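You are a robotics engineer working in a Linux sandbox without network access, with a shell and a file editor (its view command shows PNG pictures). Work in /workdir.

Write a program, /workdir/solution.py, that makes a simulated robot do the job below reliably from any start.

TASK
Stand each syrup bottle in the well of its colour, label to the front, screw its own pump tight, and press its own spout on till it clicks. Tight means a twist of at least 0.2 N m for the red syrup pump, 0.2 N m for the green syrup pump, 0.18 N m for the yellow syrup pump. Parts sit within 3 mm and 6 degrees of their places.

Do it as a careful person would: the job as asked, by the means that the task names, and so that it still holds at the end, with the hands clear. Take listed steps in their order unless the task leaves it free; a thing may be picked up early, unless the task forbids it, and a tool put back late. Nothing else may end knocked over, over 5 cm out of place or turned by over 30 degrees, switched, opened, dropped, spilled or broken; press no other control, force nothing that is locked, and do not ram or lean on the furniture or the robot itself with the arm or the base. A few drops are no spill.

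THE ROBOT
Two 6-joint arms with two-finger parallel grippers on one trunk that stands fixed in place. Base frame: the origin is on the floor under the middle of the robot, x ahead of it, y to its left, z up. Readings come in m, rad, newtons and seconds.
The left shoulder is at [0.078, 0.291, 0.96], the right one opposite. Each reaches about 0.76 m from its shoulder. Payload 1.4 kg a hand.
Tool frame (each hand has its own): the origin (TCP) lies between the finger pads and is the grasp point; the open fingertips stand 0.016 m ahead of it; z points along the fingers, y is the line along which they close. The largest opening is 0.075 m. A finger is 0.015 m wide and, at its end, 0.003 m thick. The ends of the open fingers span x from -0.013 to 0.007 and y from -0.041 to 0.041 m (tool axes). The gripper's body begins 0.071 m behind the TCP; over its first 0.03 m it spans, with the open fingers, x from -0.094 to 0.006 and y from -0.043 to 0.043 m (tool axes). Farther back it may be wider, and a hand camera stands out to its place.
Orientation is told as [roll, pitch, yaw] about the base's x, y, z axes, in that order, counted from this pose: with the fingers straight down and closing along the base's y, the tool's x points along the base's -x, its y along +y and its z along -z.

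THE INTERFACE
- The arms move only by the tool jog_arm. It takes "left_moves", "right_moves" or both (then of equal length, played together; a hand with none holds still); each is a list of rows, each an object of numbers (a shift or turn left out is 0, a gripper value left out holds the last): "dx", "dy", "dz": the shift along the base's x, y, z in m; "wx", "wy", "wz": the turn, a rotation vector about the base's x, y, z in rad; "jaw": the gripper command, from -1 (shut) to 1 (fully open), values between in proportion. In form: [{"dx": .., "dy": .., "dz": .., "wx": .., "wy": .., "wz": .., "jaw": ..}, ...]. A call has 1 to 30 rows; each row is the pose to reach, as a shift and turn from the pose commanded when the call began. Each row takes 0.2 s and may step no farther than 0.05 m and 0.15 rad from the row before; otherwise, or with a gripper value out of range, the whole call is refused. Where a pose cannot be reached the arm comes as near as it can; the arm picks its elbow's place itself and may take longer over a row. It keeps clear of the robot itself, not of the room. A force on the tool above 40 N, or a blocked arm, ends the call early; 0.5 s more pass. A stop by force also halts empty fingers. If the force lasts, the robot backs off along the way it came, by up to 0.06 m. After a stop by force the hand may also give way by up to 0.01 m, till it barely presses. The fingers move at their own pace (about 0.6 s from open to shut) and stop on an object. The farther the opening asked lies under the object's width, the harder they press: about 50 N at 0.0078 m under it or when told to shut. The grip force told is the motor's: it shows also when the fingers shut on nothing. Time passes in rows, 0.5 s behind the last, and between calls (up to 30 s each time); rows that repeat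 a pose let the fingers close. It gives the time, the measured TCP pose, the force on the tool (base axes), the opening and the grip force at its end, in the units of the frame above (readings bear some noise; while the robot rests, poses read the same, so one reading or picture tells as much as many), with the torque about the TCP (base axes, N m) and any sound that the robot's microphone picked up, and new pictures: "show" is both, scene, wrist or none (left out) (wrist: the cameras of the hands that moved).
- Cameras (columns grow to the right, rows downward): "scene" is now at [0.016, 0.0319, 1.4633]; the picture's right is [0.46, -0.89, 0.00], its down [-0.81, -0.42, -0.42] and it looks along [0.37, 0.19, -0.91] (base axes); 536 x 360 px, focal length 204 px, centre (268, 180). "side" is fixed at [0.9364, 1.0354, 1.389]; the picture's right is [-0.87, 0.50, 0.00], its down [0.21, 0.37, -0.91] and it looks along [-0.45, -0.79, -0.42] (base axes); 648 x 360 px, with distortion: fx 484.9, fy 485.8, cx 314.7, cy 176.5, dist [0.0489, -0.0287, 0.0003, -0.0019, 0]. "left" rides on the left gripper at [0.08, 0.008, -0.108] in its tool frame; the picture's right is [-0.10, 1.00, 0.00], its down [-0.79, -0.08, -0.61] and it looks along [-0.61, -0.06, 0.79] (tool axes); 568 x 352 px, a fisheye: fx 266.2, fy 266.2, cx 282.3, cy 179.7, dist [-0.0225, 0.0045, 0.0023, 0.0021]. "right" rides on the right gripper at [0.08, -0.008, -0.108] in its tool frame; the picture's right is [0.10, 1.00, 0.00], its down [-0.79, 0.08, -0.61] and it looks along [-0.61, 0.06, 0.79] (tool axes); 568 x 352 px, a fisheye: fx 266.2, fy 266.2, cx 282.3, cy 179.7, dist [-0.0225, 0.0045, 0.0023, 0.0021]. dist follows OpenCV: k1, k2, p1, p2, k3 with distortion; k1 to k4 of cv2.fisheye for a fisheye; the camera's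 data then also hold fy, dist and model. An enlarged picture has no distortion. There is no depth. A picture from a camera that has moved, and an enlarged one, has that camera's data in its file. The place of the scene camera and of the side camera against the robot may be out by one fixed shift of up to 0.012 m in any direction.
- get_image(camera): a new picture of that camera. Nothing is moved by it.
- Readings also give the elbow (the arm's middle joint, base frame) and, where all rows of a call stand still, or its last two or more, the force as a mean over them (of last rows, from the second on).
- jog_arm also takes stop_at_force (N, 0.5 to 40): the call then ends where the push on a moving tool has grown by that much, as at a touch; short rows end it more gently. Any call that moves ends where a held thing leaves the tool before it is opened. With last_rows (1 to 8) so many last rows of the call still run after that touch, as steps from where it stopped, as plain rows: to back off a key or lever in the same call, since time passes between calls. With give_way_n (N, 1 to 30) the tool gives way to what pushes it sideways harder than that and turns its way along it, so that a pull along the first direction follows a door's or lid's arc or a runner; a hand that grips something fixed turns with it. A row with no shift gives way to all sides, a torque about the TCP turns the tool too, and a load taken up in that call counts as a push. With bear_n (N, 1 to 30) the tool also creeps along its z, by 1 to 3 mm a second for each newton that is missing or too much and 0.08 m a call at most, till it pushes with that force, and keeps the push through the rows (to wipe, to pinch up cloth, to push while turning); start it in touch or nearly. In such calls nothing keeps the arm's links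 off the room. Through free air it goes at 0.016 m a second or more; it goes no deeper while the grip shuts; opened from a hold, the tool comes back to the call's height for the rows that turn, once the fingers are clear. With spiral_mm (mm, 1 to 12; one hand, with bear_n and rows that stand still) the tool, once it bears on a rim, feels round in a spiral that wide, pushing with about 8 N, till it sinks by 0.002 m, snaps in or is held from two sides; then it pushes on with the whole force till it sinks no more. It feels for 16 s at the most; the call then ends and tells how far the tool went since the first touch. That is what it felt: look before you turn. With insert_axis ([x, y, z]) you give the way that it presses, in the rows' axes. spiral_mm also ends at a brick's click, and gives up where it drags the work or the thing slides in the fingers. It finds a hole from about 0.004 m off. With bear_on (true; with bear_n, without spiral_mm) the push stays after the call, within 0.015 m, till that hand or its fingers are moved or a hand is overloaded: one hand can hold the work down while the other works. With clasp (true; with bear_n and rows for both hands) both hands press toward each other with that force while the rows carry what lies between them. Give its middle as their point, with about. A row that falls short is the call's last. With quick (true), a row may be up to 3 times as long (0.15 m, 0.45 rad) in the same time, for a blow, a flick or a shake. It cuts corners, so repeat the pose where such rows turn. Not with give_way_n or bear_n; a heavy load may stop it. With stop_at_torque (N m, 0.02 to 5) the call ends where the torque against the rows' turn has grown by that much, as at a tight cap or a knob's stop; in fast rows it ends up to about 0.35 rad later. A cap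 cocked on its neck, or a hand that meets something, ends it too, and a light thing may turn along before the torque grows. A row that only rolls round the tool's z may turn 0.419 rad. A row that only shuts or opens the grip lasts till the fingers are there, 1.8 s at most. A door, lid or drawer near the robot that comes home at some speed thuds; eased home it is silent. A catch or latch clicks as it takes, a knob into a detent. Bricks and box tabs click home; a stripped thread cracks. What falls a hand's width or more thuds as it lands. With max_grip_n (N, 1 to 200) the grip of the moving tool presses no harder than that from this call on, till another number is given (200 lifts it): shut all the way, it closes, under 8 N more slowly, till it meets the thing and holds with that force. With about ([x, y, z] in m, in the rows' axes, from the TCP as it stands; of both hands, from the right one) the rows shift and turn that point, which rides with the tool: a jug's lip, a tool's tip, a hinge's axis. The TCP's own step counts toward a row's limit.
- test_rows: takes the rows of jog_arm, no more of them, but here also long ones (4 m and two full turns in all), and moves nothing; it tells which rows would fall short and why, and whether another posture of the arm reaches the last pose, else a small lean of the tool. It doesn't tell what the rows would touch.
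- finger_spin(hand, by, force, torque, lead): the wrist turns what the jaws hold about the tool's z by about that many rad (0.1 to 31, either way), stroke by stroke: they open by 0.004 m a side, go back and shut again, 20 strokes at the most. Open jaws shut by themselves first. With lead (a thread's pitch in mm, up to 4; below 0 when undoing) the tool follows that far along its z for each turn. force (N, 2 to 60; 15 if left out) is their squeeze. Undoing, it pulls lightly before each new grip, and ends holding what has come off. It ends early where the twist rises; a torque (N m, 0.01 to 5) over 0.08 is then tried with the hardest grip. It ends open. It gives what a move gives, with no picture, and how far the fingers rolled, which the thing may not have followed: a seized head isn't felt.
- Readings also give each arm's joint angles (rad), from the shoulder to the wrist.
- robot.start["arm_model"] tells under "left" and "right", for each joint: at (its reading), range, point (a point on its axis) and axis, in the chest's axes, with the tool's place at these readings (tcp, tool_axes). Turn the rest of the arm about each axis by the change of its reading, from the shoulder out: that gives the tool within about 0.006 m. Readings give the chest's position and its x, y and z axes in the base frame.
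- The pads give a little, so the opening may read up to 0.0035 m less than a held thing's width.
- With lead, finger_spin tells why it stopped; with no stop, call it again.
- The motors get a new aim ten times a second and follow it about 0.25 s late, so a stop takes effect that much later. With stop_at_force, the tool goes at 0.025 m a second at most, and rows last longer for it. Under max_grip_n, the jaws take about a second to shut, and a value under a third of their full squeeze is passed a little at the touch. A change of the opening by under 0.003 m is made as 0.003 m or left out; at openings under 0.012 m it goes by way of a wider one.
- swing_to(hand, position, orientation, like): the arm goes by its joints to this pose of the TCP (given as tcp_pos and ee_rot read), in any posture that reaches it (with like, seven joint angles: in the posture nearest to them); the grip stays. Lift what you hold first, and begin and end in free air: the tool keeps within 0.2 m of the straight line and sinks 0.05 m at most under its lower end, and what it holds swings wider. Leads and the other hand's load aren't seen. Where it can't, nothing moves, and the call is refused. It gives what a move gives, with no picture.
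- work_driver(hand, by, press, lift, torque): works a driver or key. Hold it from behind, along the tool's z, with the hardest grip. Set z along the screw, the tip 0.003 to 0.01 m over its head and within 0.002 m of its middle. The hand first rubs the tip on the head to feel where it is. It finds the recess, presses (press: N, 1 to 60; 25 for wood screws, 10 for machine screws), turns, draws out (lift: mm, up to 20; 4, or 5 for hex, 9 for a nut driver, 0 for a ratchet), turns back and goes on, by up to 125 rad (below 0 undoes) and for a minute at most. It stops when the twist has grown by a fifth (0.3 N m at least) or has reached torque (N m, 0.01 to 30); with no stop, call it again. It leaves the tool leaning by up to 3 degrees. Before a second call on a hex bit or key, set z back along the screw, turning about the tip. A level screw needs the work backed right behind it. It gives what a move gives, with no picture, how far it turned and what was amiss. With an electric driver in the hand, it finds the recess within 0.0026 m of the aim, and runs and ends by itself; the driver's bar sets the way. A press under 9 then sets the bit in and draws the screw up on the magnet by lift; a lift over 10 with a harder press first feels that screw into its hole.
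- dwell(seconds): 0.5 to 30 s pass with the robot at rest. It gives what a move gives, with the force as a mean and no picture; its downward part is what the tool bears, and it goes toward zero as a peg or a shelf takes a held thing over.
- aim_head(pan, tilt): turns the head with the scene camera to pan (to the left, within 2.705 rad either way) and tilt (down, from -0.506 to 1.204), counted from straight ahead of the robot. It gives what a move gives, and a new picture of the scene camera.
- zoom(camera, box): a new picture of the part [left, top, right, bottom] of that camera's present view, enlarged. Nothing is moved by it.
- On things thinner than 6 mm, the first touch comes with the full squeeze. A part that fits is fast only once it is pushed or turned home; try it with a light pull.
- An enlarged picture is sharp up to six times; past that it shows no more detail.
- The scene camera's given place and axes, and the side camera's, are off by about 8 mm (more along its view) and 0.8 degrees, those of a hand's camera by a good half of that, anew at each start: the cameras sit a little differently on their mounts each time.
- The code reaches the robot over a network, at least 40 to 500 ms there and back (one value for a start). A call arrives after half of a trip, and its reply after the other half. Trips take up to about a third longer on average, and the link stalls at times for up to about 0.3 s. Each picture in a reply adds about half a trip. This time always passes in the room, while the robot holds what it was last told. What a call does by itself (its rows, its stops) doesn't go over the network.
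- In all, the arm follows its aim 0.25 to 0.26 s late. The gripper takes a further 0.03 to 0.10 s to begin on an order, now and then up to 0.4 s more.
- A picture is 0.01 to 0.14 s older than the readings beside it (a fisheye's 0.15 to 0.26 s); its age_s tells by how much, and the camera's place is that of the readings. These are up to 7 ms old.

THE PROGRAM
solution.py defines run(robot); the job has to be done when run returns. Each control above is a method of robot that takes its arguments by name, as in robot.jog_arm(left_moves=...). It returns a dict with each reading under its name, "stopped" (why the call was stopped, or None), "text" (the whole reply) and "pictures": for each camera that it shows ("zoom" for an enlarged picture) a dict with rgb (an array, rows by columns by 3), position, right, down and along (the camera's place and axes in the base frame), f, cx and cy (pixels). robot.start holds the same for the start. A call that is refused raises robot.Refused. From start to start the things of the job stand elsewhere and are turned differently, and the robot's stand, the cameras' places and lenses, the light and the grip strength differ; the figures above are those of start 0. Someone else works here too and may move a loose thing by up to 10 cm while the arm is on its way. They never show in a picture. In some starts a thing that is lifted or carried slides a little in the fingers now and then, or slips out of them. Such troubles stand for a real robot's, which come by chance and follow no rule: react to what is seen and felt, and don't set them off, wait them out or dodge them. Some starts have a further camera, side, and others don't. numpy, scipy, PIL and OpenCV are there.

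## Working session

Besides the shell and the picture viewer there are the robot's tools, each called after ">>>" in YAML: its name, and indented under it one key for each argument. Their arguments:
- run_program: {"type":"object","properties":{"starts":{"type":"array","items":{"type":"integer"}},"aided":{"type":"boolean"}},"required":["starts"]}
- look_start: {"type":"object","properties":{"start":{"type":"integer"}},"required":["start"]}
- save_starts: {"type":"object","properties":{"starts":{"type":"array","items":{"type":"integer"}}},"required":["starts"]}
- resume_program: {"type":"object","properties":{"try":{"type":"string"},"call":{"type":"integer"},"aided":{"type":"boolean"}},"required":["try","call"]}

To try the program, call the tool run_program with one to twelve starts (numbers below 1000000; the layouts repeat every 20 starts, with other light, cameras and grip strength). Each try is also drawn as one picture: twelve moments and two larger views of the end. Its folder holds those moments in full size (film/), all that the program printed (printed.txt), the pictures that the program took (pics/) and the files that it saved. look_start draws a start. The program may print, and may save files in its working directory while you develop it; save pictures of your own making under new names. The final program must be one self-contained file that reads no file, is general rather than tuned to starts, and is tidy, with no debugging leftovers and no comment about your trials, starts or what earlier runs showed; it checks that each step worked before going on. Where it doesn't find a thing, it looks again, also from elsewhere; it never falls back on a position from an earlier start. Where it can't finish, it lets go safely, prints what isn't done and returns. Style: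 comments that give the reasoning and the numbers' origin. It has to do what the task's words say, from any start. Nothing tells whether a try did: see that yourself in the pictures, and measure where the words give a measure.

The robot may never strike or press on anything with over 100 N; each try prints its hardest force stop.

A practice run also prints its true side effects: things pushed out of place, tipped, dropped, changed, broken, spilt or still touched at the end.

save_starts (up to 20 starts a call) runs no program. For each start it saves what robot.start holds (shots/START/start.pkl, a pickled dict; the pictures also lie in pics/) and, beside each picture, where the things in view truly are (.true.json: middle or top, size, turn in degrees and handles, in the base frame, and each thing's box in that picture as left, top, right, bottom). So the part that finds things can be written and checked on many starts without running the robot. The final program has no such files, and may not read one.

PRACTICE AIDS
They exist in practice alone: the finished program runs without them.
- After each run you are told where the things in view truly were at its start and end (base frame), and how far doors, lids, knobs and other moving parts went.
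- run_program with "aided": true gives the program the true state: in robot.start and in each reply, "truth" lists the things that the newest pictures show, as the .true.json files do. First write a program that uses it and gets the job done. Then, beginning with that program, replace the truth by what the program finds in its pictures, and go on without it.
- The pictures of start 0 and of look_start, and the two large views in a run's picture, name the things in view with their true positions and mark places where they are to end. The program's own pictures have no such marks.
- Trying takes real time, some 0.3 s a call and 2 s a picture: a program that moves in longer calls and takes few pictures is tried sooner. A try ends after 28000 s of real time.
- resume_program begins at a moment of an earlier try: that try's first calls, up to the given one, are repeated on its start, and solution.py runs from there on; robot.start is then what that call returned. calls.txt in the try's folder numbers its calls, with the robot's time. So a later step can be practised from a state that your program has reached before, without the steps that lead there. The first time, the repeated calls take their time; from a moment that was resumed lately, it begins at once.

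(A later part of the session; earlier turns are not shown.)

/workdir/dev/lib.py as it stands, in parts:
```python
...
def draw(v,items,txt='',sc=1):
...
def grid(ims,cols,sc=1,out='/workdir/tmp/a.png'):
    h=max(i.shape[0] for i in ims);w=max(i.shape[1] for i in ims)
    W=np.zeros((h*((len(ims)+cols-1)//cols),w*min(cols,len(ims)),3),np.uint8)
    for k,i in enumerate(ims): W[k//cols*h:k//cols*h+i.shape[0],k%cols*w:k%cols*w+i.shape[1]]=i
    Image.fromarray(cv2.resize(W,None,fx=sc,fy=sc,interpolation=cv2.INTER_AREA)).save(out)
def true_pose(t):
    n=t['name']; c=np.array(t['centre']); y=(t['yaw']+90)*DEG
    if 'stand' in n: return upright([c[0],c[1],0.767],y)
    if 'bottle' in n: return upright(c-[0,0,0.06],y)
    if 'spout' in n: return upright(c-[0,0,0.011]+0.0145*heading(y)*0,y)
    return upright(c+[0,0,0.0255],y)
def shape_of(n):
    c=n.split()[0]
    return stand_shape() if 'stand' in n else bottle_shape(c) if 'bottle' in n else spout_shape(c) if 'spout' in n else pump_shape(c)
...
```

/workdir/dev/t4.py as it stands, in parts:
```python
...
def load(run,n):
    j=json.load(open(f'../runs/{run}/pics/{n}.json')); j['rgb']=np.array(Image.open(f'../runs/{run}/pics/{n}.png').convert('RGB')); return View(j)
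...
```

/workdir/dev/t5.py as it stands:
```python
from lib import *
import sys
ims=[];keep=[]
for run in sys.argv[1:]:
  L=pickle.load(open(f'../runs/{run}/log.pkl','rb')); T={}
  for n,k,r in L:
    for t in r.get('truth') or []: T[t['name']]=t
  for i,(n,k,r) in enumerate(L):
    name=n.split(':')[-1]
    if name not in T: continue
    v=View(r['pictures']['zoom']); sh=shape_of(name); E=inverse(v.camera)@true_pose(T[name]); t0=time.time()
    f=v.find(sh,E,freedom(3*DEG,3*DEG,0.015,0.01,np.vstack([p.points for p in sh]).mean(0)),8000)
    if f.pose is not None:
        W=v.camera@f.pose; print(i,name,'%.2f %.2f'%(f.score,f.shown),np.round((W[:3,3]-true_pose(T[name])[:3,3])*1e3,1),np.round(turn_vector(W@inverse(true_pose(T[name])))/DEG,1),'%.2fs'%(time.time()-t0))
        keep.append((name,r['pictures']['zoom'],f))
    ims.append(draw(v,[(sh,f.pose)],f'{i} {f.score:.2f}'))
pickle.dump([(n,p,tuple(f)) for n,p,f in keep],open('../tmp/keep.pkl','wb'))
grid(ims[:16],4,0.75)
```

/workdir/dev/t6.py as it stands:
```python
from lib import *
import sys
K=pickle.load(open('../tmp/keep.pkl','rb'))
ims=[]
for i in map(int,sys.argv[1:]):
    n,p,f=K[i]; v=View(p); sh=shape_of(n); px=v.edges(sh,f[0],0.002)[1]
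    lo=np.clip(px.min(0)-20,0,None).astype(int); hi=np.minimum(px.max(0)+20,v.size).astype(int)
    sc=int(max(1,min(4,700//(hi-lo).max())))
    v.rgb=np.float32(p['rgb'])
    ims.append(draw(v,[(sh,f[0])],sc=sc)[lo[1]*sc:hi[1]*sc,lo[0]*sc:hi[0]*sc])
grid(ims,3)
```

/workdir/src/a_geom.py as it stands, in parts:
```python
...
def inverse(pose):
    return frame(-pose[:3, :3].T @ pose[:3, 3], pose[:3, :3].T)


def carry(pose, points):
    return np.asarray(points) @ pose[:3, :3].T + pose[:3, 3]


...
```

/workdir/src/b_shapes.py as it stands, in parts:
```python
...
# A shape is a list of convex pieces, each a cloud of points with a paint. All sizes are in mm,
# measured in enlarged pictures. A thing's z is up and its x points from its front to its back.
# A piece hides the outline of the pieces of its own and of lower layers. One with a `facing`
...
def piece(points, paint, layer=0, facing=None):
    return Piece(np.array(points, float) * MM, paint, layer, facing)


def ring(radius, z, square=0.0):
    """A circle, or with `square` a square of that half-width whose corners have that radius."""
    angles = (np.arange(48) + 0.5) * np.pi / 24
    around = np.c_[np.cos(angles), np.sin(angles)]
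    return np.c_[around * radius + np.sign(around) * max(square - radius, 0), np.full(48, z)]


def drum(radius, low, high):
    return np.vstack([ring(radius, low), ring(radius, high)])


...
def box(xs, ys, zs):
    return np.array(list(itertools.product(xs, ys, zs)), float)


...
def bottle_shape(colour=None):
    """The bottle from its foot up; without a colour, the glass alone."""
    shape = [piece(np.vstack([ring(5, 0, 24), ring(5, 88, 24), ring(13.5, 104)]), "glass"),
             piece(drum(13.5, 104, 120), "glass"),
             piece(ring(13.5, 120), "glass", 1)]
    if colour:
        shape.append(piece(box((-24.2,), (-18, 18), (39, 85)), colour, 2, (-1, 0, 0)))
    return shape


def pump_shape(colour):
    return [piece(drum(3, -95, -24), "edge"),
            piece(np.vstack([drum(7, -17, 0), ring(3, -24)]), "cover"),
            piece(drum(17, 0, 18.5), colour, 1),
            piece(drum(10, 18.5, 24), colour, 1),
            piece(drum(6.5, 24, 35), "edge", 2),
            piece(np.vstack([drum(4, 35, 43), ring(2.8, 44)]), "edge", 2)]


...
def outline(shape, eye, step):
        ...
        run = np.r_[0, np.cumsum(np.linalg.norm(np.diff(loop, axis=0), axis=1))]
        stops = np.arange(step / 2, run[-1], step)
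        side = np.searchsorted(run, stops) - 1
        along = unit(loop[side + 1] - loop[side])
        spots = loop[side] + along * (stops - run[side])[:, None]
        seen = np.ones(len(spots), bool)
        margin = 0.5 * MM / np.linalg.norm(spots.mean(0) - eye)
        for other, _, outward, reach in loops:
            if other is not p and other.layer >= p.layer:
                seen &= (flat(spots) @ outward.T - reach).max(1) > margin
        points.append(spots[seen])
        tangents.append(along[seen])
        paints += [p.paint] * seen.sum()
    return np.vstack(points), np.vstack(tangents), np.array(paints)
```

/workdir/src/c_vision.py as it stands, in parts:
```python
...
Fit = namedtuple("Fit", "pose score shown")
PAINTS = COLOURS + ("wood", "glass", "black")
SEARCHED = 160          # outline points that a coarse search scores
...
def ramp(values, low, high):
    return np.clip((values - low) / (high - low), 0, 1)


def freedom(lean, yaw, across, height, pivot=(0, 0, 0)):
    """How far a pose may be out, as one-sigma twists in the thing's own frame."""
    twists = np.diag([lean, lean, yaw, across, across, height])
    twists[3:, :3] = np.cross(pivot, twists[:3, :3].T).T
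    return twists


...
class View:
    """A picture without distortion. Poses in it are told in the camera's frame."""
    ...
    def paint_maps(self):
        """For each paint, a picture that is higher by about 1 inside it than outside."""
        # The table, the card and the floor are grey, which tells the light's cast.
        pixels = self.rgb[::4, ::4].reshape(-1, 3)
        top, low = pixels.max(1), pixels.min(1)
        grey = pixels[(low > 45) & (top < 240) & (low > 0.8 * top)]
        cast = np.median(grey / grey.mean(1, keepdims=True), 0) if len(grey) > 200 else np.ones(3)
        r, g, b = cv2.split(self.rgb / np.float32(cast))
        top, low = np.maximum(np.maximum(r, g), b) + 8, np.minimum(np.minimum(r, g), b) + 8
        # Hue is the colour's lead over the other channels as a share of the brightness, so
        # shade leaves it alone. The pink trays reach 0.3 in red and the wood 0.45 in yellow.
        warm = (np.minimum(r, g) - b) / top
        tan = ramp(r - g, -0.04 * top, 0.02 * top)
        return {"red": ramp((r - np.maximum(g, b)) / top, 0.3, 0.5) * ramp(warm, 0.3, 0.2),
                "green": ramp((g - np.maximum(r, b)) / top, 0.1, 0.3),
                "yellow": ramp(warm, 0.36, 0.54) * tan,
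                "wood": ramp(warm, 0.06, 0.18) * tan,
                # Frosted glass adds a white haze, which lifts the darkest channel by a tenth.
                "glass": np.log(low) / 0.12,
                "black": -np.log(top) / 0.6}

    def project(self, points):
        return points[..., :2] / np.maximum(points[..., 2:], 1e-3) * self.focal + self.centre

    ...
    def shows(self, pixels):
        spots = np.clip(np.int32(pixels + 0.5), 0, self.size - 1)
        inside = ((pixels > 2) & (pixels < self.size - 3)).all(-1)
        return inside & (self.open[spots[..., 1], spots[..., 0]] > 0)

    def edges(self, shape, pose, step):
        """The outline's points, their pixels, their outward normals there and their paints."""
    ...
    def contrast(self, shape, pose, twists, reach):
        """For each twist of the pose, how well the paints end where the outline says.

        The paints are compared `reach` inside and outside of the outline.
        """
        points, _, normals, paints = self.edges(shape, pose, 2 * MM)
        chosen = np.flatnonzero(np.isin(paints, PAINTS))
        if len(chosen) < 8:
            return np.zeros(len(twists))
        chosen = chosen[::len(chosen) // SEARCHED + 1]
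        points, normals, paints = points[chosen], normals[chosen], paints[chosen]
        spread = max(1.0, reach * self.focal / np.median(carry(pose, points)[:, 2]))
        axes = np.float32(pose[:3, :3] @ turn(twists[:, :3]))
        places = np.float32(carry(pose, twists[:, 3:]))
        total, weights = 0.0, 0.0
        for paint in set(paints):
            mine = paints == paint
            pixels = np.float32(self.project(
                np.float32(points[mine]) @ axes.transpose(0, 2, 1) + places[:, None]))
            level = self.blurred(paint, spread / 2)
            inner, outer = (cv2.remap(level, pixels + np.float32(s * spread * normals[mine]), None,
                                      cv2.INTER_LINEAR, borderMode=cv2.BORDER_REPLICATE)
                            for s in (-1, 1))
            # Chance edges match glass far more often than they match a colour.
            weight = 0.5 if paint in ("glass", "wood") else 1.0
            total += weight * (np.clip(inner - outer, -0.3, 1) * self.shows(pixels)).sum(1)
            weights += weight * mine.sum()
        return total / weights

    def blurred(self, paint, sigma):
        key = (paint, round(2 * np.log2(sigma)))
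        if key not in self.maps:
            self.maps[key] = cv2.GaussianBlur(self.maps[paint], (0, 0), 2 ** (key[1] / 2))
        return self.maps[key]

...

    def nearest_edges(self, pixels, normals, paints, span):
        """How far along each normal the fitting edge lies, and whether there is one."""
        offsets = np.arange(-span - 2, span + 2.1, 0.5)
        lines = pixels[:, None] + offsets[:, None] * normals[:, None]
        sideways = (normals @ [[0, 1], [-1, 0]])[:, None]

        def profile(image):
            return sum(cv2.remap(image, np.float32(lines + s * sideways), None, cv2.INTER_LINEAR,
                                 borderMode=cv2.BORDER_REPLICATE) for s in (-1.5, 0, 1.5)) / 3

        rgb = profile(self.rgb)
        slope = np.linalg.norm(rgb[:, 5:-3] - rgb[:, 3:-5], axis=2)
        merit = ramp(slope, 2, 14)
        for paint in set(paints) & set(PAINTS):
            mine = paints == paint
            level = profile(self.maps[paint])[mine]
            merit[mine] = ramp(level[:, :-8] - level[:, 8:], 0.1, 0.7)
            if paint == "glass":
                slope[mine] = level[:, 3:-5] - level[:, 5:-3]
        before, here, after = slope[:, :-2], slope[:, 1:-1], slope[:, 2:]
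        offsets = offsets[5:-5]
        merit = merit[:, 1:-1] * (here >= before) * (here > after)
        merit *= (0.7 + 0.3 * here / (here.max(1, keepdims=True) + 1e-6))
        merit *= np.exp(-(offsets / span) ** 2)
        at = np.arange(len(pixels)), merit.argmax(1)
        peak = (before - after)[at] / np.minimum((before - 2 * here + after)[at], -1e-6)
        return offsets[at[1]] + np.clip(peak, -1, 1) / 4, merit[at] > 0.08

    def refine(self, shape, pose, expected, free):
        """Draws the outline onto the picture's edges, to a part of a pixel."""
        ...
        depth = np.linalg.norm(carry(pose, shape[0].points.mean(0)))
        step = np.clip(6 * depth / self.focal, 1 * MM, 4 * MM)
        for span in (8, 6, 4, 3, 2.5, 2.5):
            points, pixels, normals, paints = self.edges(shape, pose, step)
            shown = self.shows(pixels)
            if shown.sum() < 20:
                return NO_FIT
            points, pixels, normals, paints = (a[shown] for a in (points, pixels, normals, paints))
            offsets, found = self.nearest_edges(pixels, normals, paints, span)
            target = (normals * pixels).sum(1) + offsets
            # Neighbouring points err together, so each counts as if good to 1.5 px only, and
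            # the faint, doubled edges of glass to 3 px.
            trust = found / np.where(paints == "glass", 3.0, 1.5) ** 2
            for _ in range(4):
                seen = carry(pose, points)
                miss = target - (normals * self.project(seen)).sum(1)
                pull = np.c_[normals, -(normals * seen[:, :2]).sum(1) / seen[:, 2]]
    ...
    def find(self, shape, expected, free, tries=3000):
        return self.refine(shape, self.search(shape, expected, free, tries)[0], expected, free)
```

View /workdir/tmp/a.png

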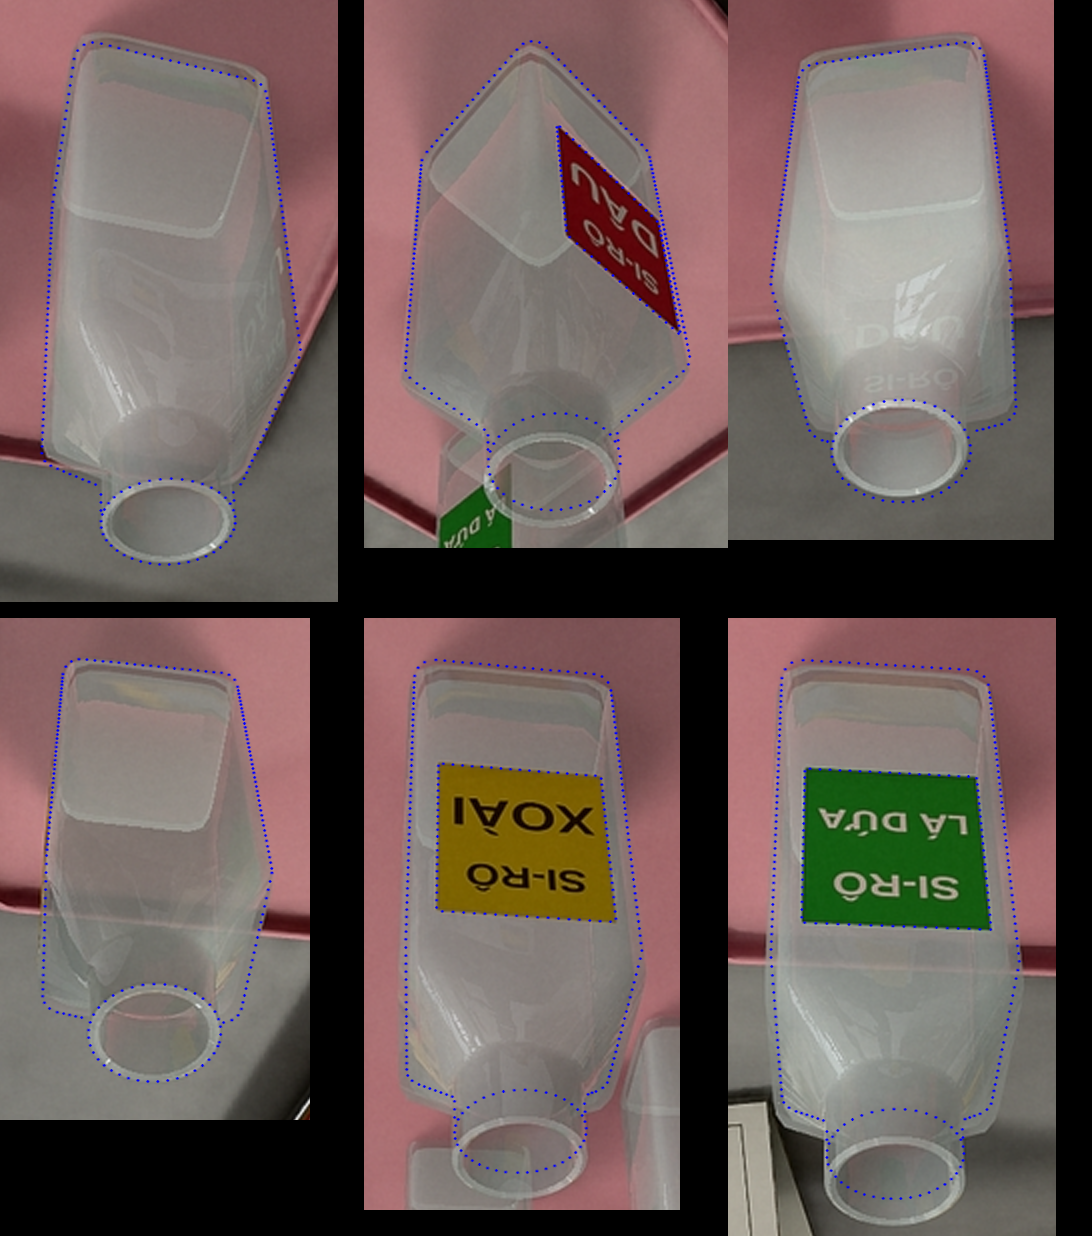

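```bash
cd /workdir/dev; cat > dims.py <<'E'
from lib import *
def collect(runs,word):
    out=[]
    for run in runs:
        L=pickle.load(open(f'../runs/{run}/log.pkl','rb')); T={}
        for n,k,r in L:
            for t in r.get('truth') or []: T[t['name']]=t
        for n,k,r in L:
            name=n.split(':')[-1]
            if name in T and word in name:
                v=View(r['pictures']['zoom']); out.append([name.split()[0],v,inverse(v.camera)@true_pose(T[name])])
    return out
def cost(v,sh,pose):
    pts,px,nm,pa=v.edges(sh,pose,1*MM); s=v.shows(px); px,nm,pa=px[s],nm[s],pa[s]
    off,found=v.nearest_edges(px,nm,pa,4)
    return np.mean(np.where(found,off**2/(off**2+1.0),1))
def optimise(data,make,P,free,rounds=4,step=1.0):
    def total(P,keep=False):
        c=[]
        for d in data:
            sh=make(P,d[0]); f=d[1].refine(sh,d[3],d[2],free)
            c.append(cost(d[1],sh,f.pose))
            if keep: d[3]=f.pose
        return np.mean(c)
    best=total(P,True); print('start',best)
    for r in range(rounds):
        for k in P:
            for s in (step,-step):
                moved=False
                while True:
                    Q=dict(P); Q[k]+=s; c=total(Q)
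                    if c<best-1e-4: best=total(Q,True); P=Q; moved=True
                    else: break
                if moved: break
        print(round(best,4),P,flush=True); step*=0.6 if r%2 else 1
    return P
def show(data,make,P,cols=3,size=600):
    ims=[]
    for d in data:
        v=d[1]; sh=make(P,d[0]); px=v.edges(sh,d[3],0.002)[1]
        lo=np.clip(px.min(0)-20,0,None).astype(int); hi=np.minimum(px.max(0)+20,v.size).astype(int)
        sc=int(max(1,min(5,size//(hi-lo).max())))
        ims.append(draw(v,[(sh,d[3])],sc=sc)[lo[1]*sc:hi[1]*sc,lo[0]*sc:hi[0]*sc])
    grid(ims,cols)
E
cat > d1.py <<'E'
from dims import *
data=collect(['009_start14']+['008_start%d'%s for s in (22,38,51,100,1008)],'bottle')
print(len(data))
def make(P,c):
    return [piece(np.vstack([ring(P['cr'], P['z0'], 24),ring(P['cr'],0,24-P['ch']), ring(P['cr'], P['zs'], 24), ring(P['rn'], P['zn'])]), "glass"),
             piece(drum(P['rn'], P['zn'], 120), "glass"),
             piece(ring(P['rm'], 120), "glass", 1)]
P=dict(cr=5,z0=1.5,ch=1,zs=88,rn=13.5,zn=104,rm=13.3)
free=freedom(3*DEG,3*DEG,0.015,0.01,(0,0,0.06))
for d in data: d.append(d[1].find(make(P,d[0]),d[2],free,12000).pose)
P=optimise(data,make,P,free)
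for c,v,E,T in data:
    m=(v.maps[c]>0.5).astype(np.uint8); n,lab=cv2.connectedComponents(m)
    u=v.project(carry(T,[-0.024,0,0.06])).astype(int)
    ks=[k for k in np.unique(lab[max(0,u[1]-25):u[1]+25,max(0,u[0]-25):u[0]+25]) if k]
    if not ks: continue
    k=max(ks,key=lambda k:(lab==k).sum())
    ys,xs=np.nonzero(lab==k); Ti=inverse(T); rays=np.c_[(np.c_[xs,ys]-v.centre)/v.focal,np.ones(len(xs))]@Ti[:3,:3].T
    q=Ti[:3,3]+rays*((-0.0242-Ti[0,3])/rays[:,:1])
    print(c,np.percentile(q[:,1]*1e3,[.5,99.5]),np.percentile(q[:,2]*1e3,[.5,99.5]))
show(data[:10],make,P,5)
E
time python3 d1.py
```

```text
11
start 0.35688819521661136
0.3411 {'cr': 6.0, 'z0': 3.5, 'ch': 3.0, 'zs': 87.0, 'rn': 13.5, 'zn': 103.0, 'rm': 13.3}
0.3373 {'cr': 6.0, 'z0': 3.5, 'ch': 3.0, 'zs': 88.0, 'rn': 13.5, 'zn': 100.0, 'rm': 13.3}
0.3314 {'cr': 6.6, 'z0': 4.1, 'ch': 3.0, 'zs': 88.0, 'rn': 13.5, 'zn': 100.0, 'rm': 13.3}
0.3314 {'cr': 6.6, 'z0': 4.1, 'ch': 3.0, 'zs': 88.0, 'rn': 13.5, 'zn': 100.0, 'rm': 13.3}
red [ 0.5173 24.4812] [48.8871 92.7204]
yellow [-16.5179  17.285 ] [35.851  79.7985]
green [-17.1299  17.2392] [35.4178 80.5607]
red [-18.3353  16.7468] [33.8238 79.7982]
red [-16.6877  17.4095] [35.4968 80.0282]
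red [-17.0713  17.1529] [35.6214 80.0378]
red [-16.9696  17.2143] [35.5691 80.5512]
red [-16.9245  17.2982] [35.6673 80.2277]
real	0m14.079s
user	0m14.054s
sys	0m0.316s
```

View /workdir/tmp/a.png

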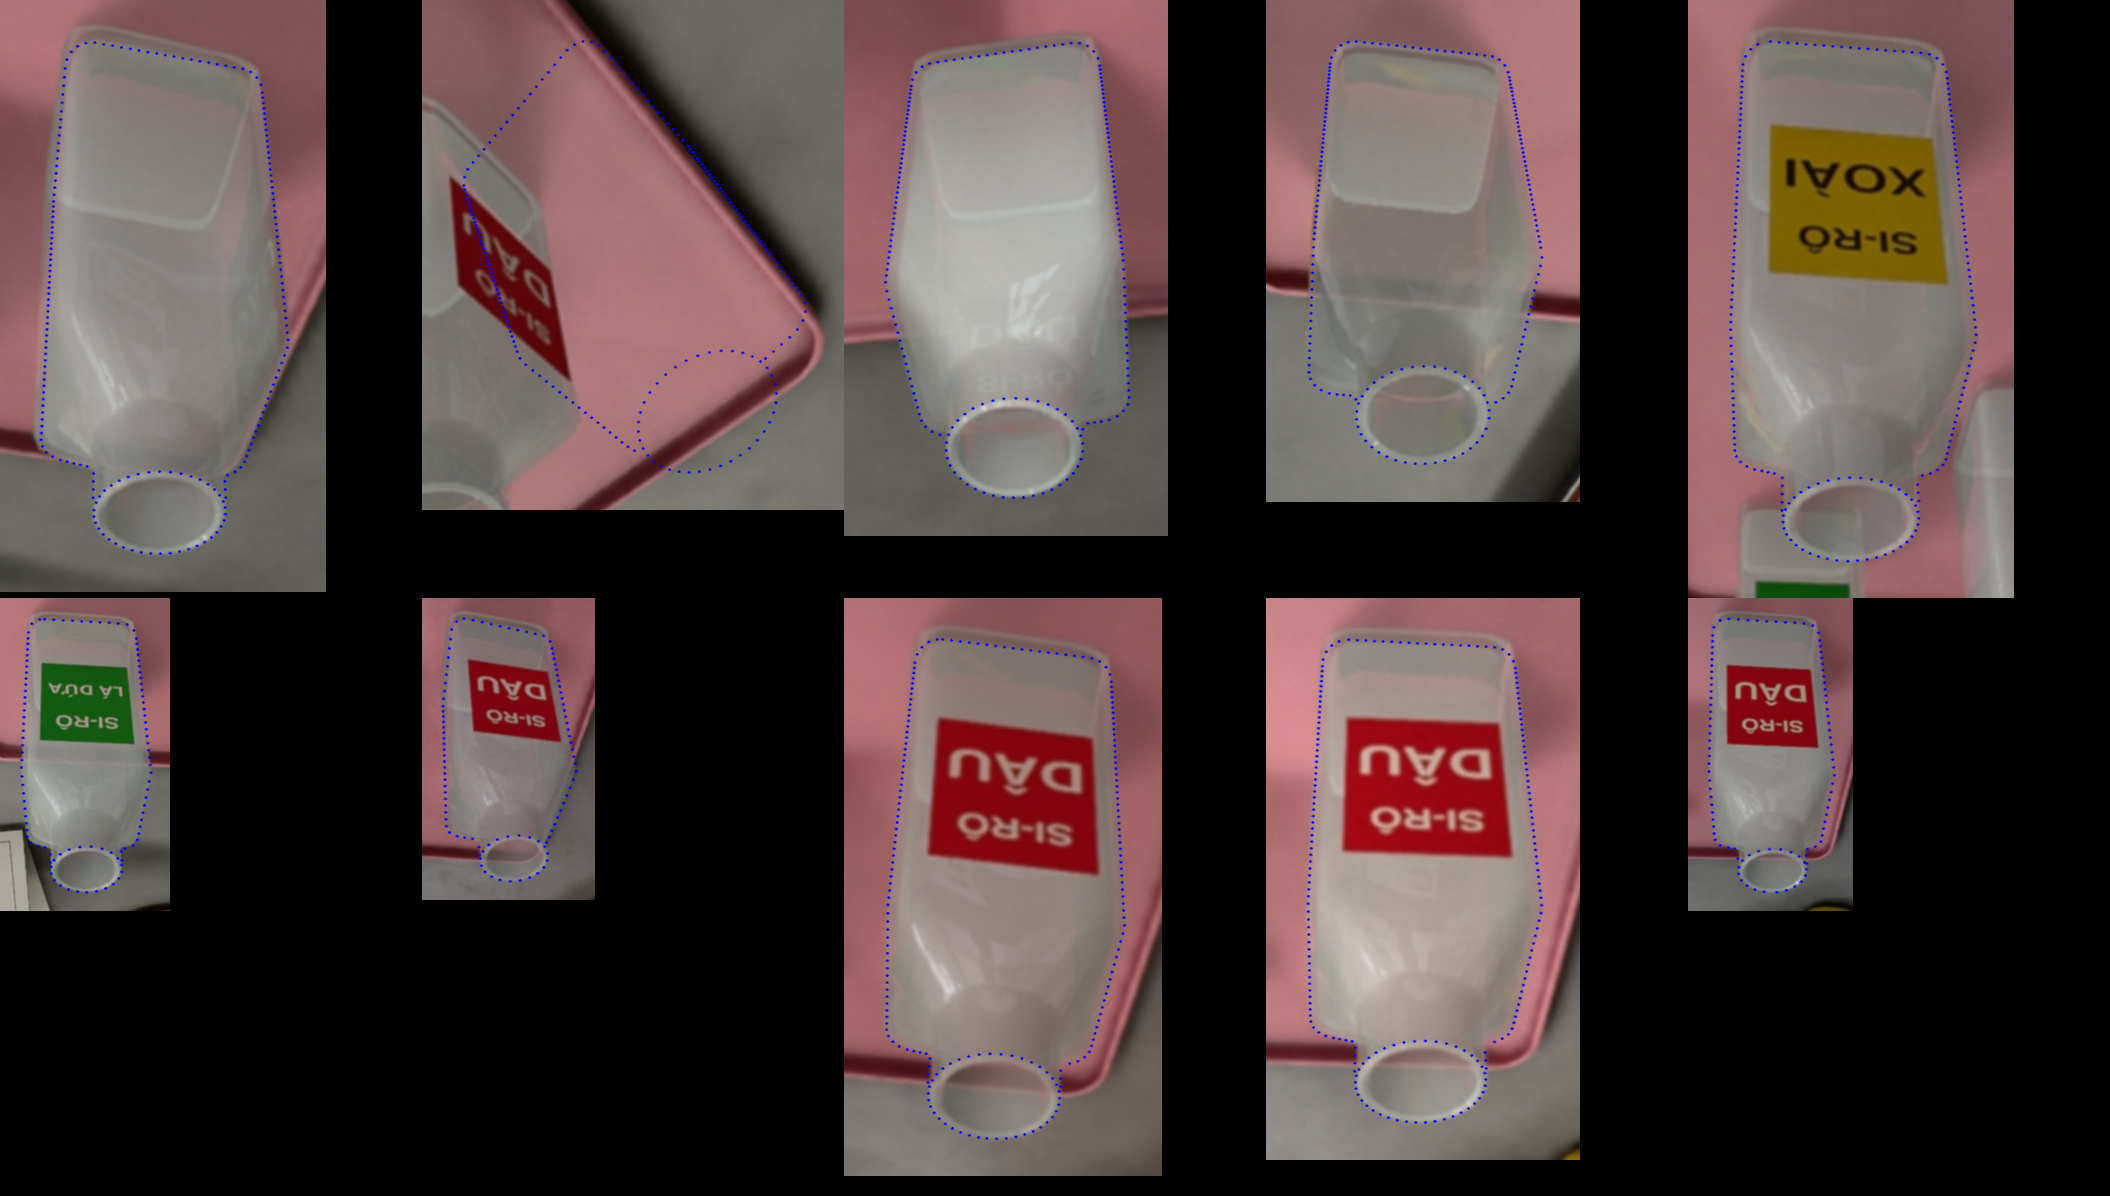

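```bash
cd /workdir/dev; cat > t7.py <<'E'
from lib import *
K=pickle.load(open('../tmp/keep.pkl','rb'))
ims=[]
for i in (1,5):
    n,p,f=K[i]; v=View(p); sh=shape_of(n); px=v.edges(sh,f[0],0.002)[1]
    lo=np.clip(px.min(0)-20,0,None).astype(int); hi=np.minimum(px.max(0)+25,v.size).astype(int)
    c=lambda a:cv2.resize(a[lo[1]:hi[1],lo[0]:hi[0]],None,fx=2.6,fy=2.6,interpolation=cv2.INTER_CUBIC)
    ims.append(c(np.uint8(np.clip((np.float32(p['rgb'])-60)*2,0,255))))
    g=v.maps['glass']; e=np.hypot(cv2.Sobel(g,cv2.CV_32F,1,0),cv2.Sobel(g,cv2.CV_32F,0,1))/8
    ims.append(c(np.uint8(np.clip(e*900,0,255))[...,None].repeat(3,2)))
grid(ims,4)
E
python3 t7.py
```

```text
(no output)
```

View /workdir/tmp/a.png

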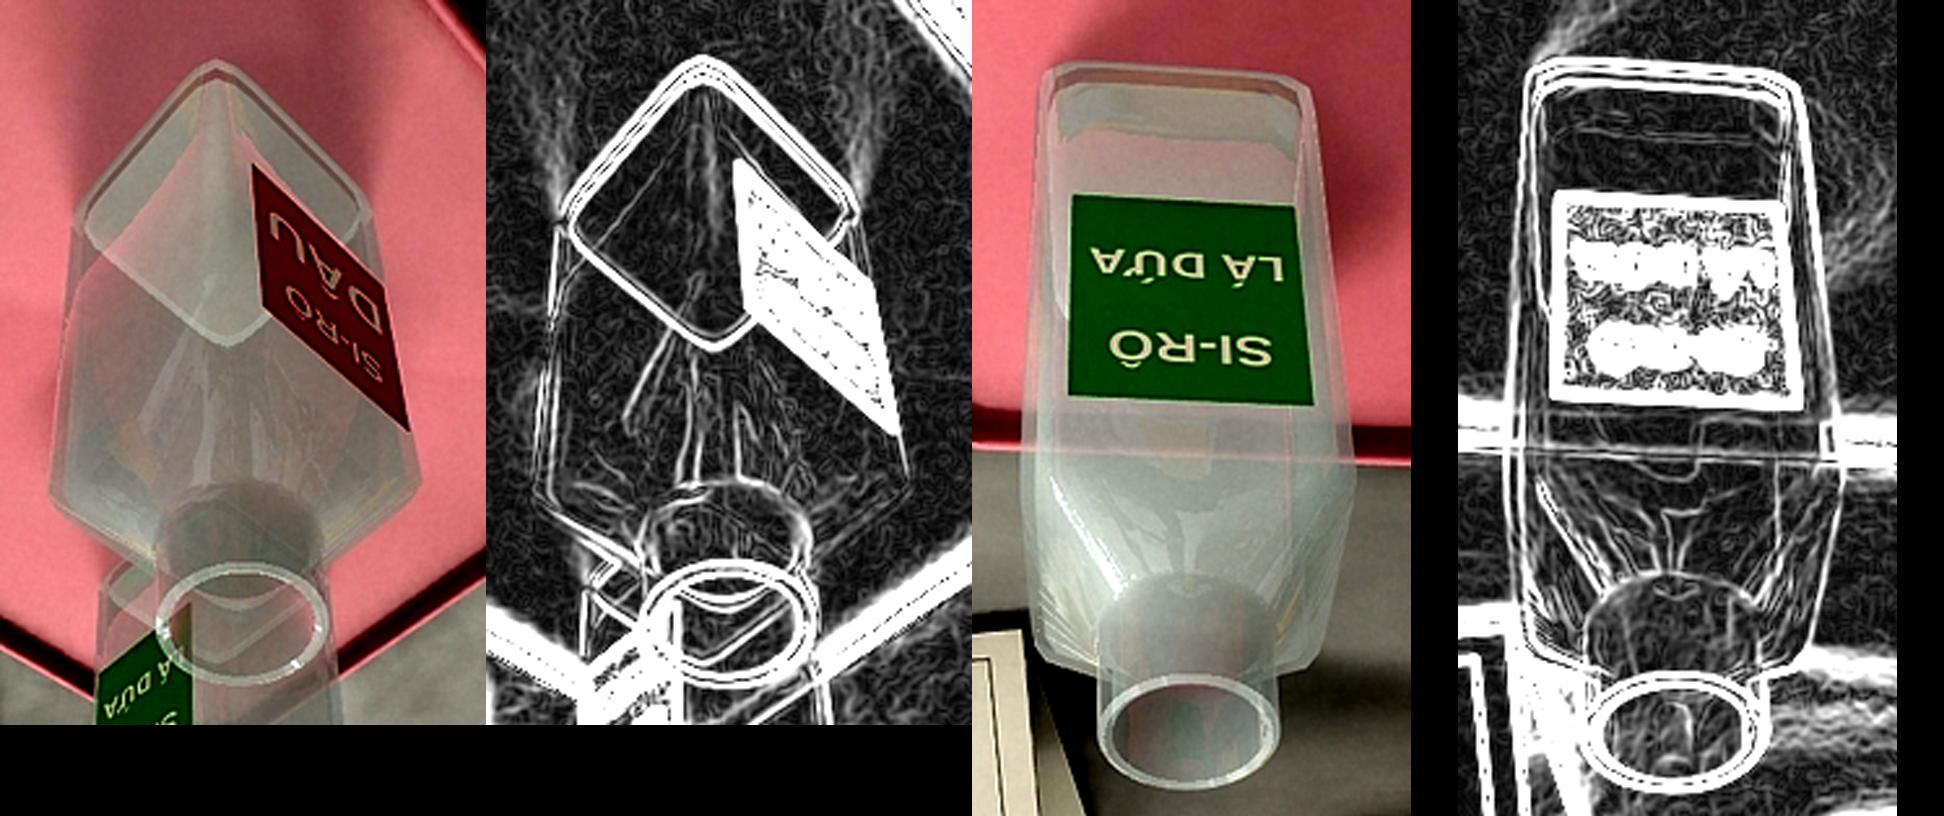

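```bash
cd /workdir; python3 - <<'E'
import re
s=open('src/c_vision.py').read()
s=s.replace('PAINTS = COLOURS + ("wood", "glass", "black")','PAINTS = COLOURS + ("wood", "glass", "rim", "black")')
s=s.replace('''                "glass": np.log(low) / 0.12,
''','''                "glass": np.log(low) / 0.12,
                "rim": np.log(low) / 0.1,
''')
s=s.replace('''            inner, outer = (cv2.remap(level, pixels + np.float32(s * spread * normals[mine]), None,
                                      cv2.INTER_LINEAR, borderMode=cv2.BORDER_REPLICATE)
                            for s in (-1, 1))
''','''            inner, outer = (sample(level, pixels + np.float32(s * spread * normals[mine]))
                            for s in (-1, 1))
            if paint == "rim":
                inner, outer = sample(level, pixels), np.maximum(inner, outer)
''')
s=s.replace('''def freedom(''','''def sample(image, pixels):
    return cv2.remap(image, np.float32(pixels), None, cv2.INTER_LINEAR,
                     borderMode=cv2.BORDER_REPLICATE)


def freedom(''')
s=s.replace('''    def nearest_edges(self, pixels, normals, paints, span):''','''    def nearest_edges(self, pixels, normals, paints, span, depth):''')
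s=s.replace('''        def profile(image):
            return sum(cv2.remap(image, np.float32(lines + s * sideways), None, cv2.INTER_LINEAR,
                                 borderMode=cv2.BORDER_REPLICATE) for s in (-1.5, 0, 1.5)) / 3
''','''        def profile(image, out=0.0):
            return sum(sample(image, lines + out * normals[:, None] + s * sideways)
                       for s in (-1.5, 0, 1.5)) / 3
''')
s=s.replace('''                slope[mine] = level[:, 3:-5] - level[:, 5:-3]
''','''                slope[mine] = level[:, 3:-5] - level[:, 5:-3]
            if paint == "rim":
                width = max(2.0, 1.5 * MM * self.focal / depth)
                smooth = self.blurred(paint, width / 4)
                inner, middle, outer = (profile(smooth, s * width)[mine, 4:-4] for s in (-1, 0, 1))
                slope[mine] = middle - (inner + outer) / 2
                merit[mine] = ramp(middle - np.maximum(inner, outer), 0.0, 0.7)
''')
s=s.replace("self.nearest_edges(pixels, normals, paints, span)","self.nearest_edges(pixels, normals, paints, span, depth)")
open('src/c_vision.py','w').write(s)
s=open('dev/dims.py').read()
s=s.replace("v.nearest_edges(px,nm,pa,4)","v.nearest_edges(px,nm,pa,4,np.linalg.norm(carry(pose,sh[0].points.mean(0))))")
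open('dev/dims.py','w').write(s)
s=open('src/b_shapes.py').read()
s=s.replace('''            if other is not p and other.layer >= p.layer:''','''            if other is not p and other.layer >= p.layer and other.paint != "rim":''')
open('src/b_shapes.py','w').write(s)
E
cd dev; cat > d1.py <<'E'
from dims import *
data=collect(['009_start14']+['008_start%d'%s for s in (22,38,51,100,1008)],'bottle')
def make(P,c):
    return [piece(np.vstack([ring(P['cr'], P['z0'], 24), ring(P['cr'], P['zs'], 24), ring(P['rn'], P['zn'])]), "glass"),
             piece(drum(P['rn'], P['zn'], 120), "glass"),
             piece(ring(P['rm'], 120), "rim", 1),piece(ring(P['cr']-.7, P['zf'],P['wf']), "rim", 1)]+([piece(box((-24.2,), (-P['lw'], P['lw']), (P['l0'], P['l1'])), c, 2, (-1, 0, 0))] if LAB else [])
P=dict(cr=5,z0=1,zs=88,rn=13.,zn=102,rm=12.3,zf=0.5,wf=23.3,lw=17.5,l0=35,l1=80)
free=freedom(3*DEG,3*DEG,0.015,0.01,(0,0,0.06))
LAB=0
for d in data: d.append(d[1].find(make(P,d[0]),d[2],free,12000).pose)
P=optimise(data,make,P,free,step=0.5)
for c,v,E,T in data:
    m=(v.maps[c]>0.5).astype(np.uint8); n,lab=cv2.connectedComponents(m)
    u=v.project(carry(T,[-0.024,0,0.06])).astype(int)
    ks=[k for k in np.unique(lab[max(0,u[1]-25):u[1]+25,max(0,u[0]-25):u[0]+25]) if k]
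    if not ks: continue
    k=max(ks,key=lambda k:(lab==k).sum())
    ys,xs=np.nonzero(lab==k); Ti=inverse(T); rays=np.c_[(np.c_[xs,ys]-v.centre)/v.focal,np.ones(len(xs))]@Ti[:3,:3].T
    q=Ti[:3,3]+rays*((-0.0242-Ti[0,3])/rays[:,:1])
    print(c,np.percentile(q[:,1]*1e3,[.5,99.5]),np.percentile(q[:,2]*1e3,[.5,99.5]))
LAB=1
P=optimise(data,make,P,free,step=0.5)
show(data[:10],make,P,5,700)
E
time python3 d1.py
```

```text
start 0.4534209957821956
0.4096 {'cr': 5.5, 'z0': 0.5, 'zs': 88.5, 'rn': 13.5, 'zn': 102, 'rm': 12.3, 'zf': 0.0, 'wf': 22.8, 'lw': 18.0, 'l0': 35, 'l1': 80}
0.3606 {'cr': 7.0, 'z0': 1.0, 'zs': 88.5, 'rn': 13.0, 'zn': 102.5, 'rm': 12.3, 'zf': -0.5, 'wf': 22.8, 'lw': 18.0, 'l0': 35, 'l1': 80}
0.3398 {'cr': 7.6, 'z0': 0.7, 'zs': 88.5, 'rn': 13.3, 'zn': 102.5, 'rm': 12.0, 'zf': -0.5, 'wf': 22.8, 'lw': 18.3, 'l0': 35, 'l1': 80}
0.3298 {'cr': 7.6, 'z0': 0.7, 'zs': 88.2, 'rn': 13.0, 'zn': 102.5, 'rm': 12.0, 'zf': -0.5, 'wf': 22.8, 'lw': 18.3, 'l0': 35, 'l1': 80}
red [-16.1774  17.4039] [36.9701 80.2337]
yellow [-16.5753  17.5147] [33.6501 79.3281]
green [-17.0584  16.9986] [36.9227 81.0657]
red [-16.8072  17.007 ] [37.0879 80.907 ]
red [-16.7667  16.9353] [37.1149 80.7039]
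red [-16.8935  16.9405] [37.0921 80.6683]
red [-16.9457  16.8548] [37.0999 81.1221]
red [-16.8496  16.9177] [37.1913 81.0302]
start 0.3569314959944934
0.2544 {'cr': 7.6, 'z0': 0.7, 'zs': 88.2, 'rn': 13.0, 'zn': 102.5, 'rm': 12.0, 'zf': -0.5, 'wf': 22.8, 'lw': 17.3, 'l0': 36.5, 'l1': 81.0}
0.2528 {'cr': 7.6, 'z0': 0.7, 'zs': 88.2, 'rn': 13.0, 'zn': 102.0, 'rm': 12.0, 'zf': -0.5, 'wf': 22.8, 'lw': 17.3, 'l0': 37.0, 'l1': 81.0}
0.2394 {'cr': 7.8999999999999995, 'z0': 0.7, 'zs': 88.5, 'rn': 13.0, 'zn': 102.0, 'rm': 12.0, 'zf': -0.5, 'wf': 22.8, 'lw': 17.0, 'l0': 37.0, 'l1': 81.3}
0.2335 {'cr': 8.2, 'z0': 0.7, 'zs': 88.2, 'rn': 13.0, 'zn': 102.0, 'rm': 12.0, 'zf': -0.5, 'wf': 22.8, 'lw': 17.0, 'l0': 37.0, 'l1': 81.3}
real	1m28.174s
user	1m27.996s
sys	0m0.360s
```

View /workdir/tmp/a.png

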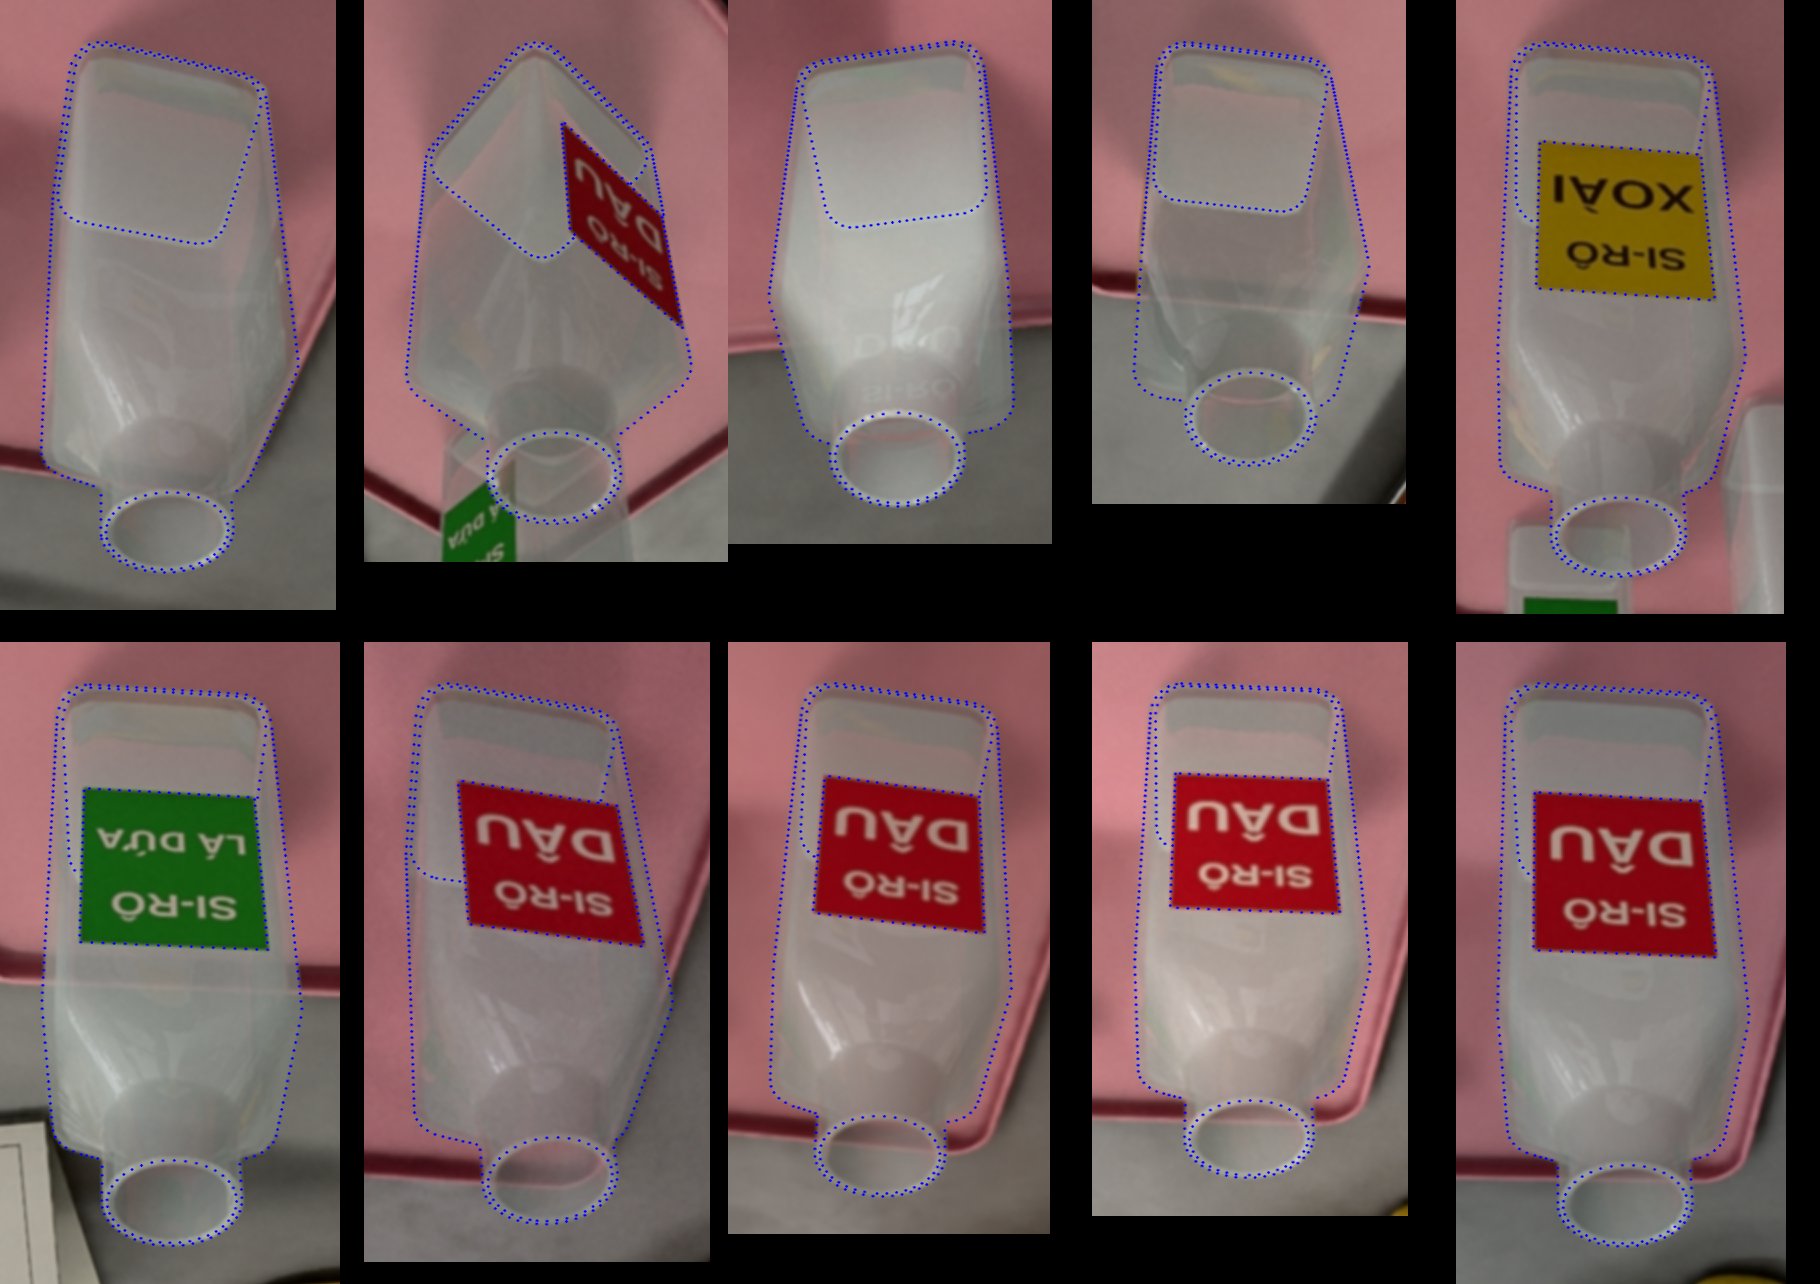

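```bash
cd /workdir; python3 - <<'E'
s=open('src/b_shapes.py').read()
old=s[s.index('    shape = [piece(np.vstack([ring(5, 0, 24)'):s.index('def pump_shape')]
new='''    shape = [piece(np.vstack([ring(8, 1, 24), ring(8, 88.3, 24), ring(13, 102)]), "glass"),
             piece(drum(13, 102, 120), "glass"),
             piece(ring(12, 120), "rim", 1),
             piece(ring(7.3, -0.3, 22.8), "rim", 1)]
    if colour:
        shape.append(piece(box((-24.2,), (-17, 17), (37, 81.2)), colour, 2, (-1, 0, 0)))
    return shape


'''
s=s.replace(old,new)
open('src/b_shapes.py','w').write(s)
E
cd dev; python3 t5.py 009_start14 >/dev/null; python3 t6.py 7 8 9 11 12 13
```

```text
(no output)
```

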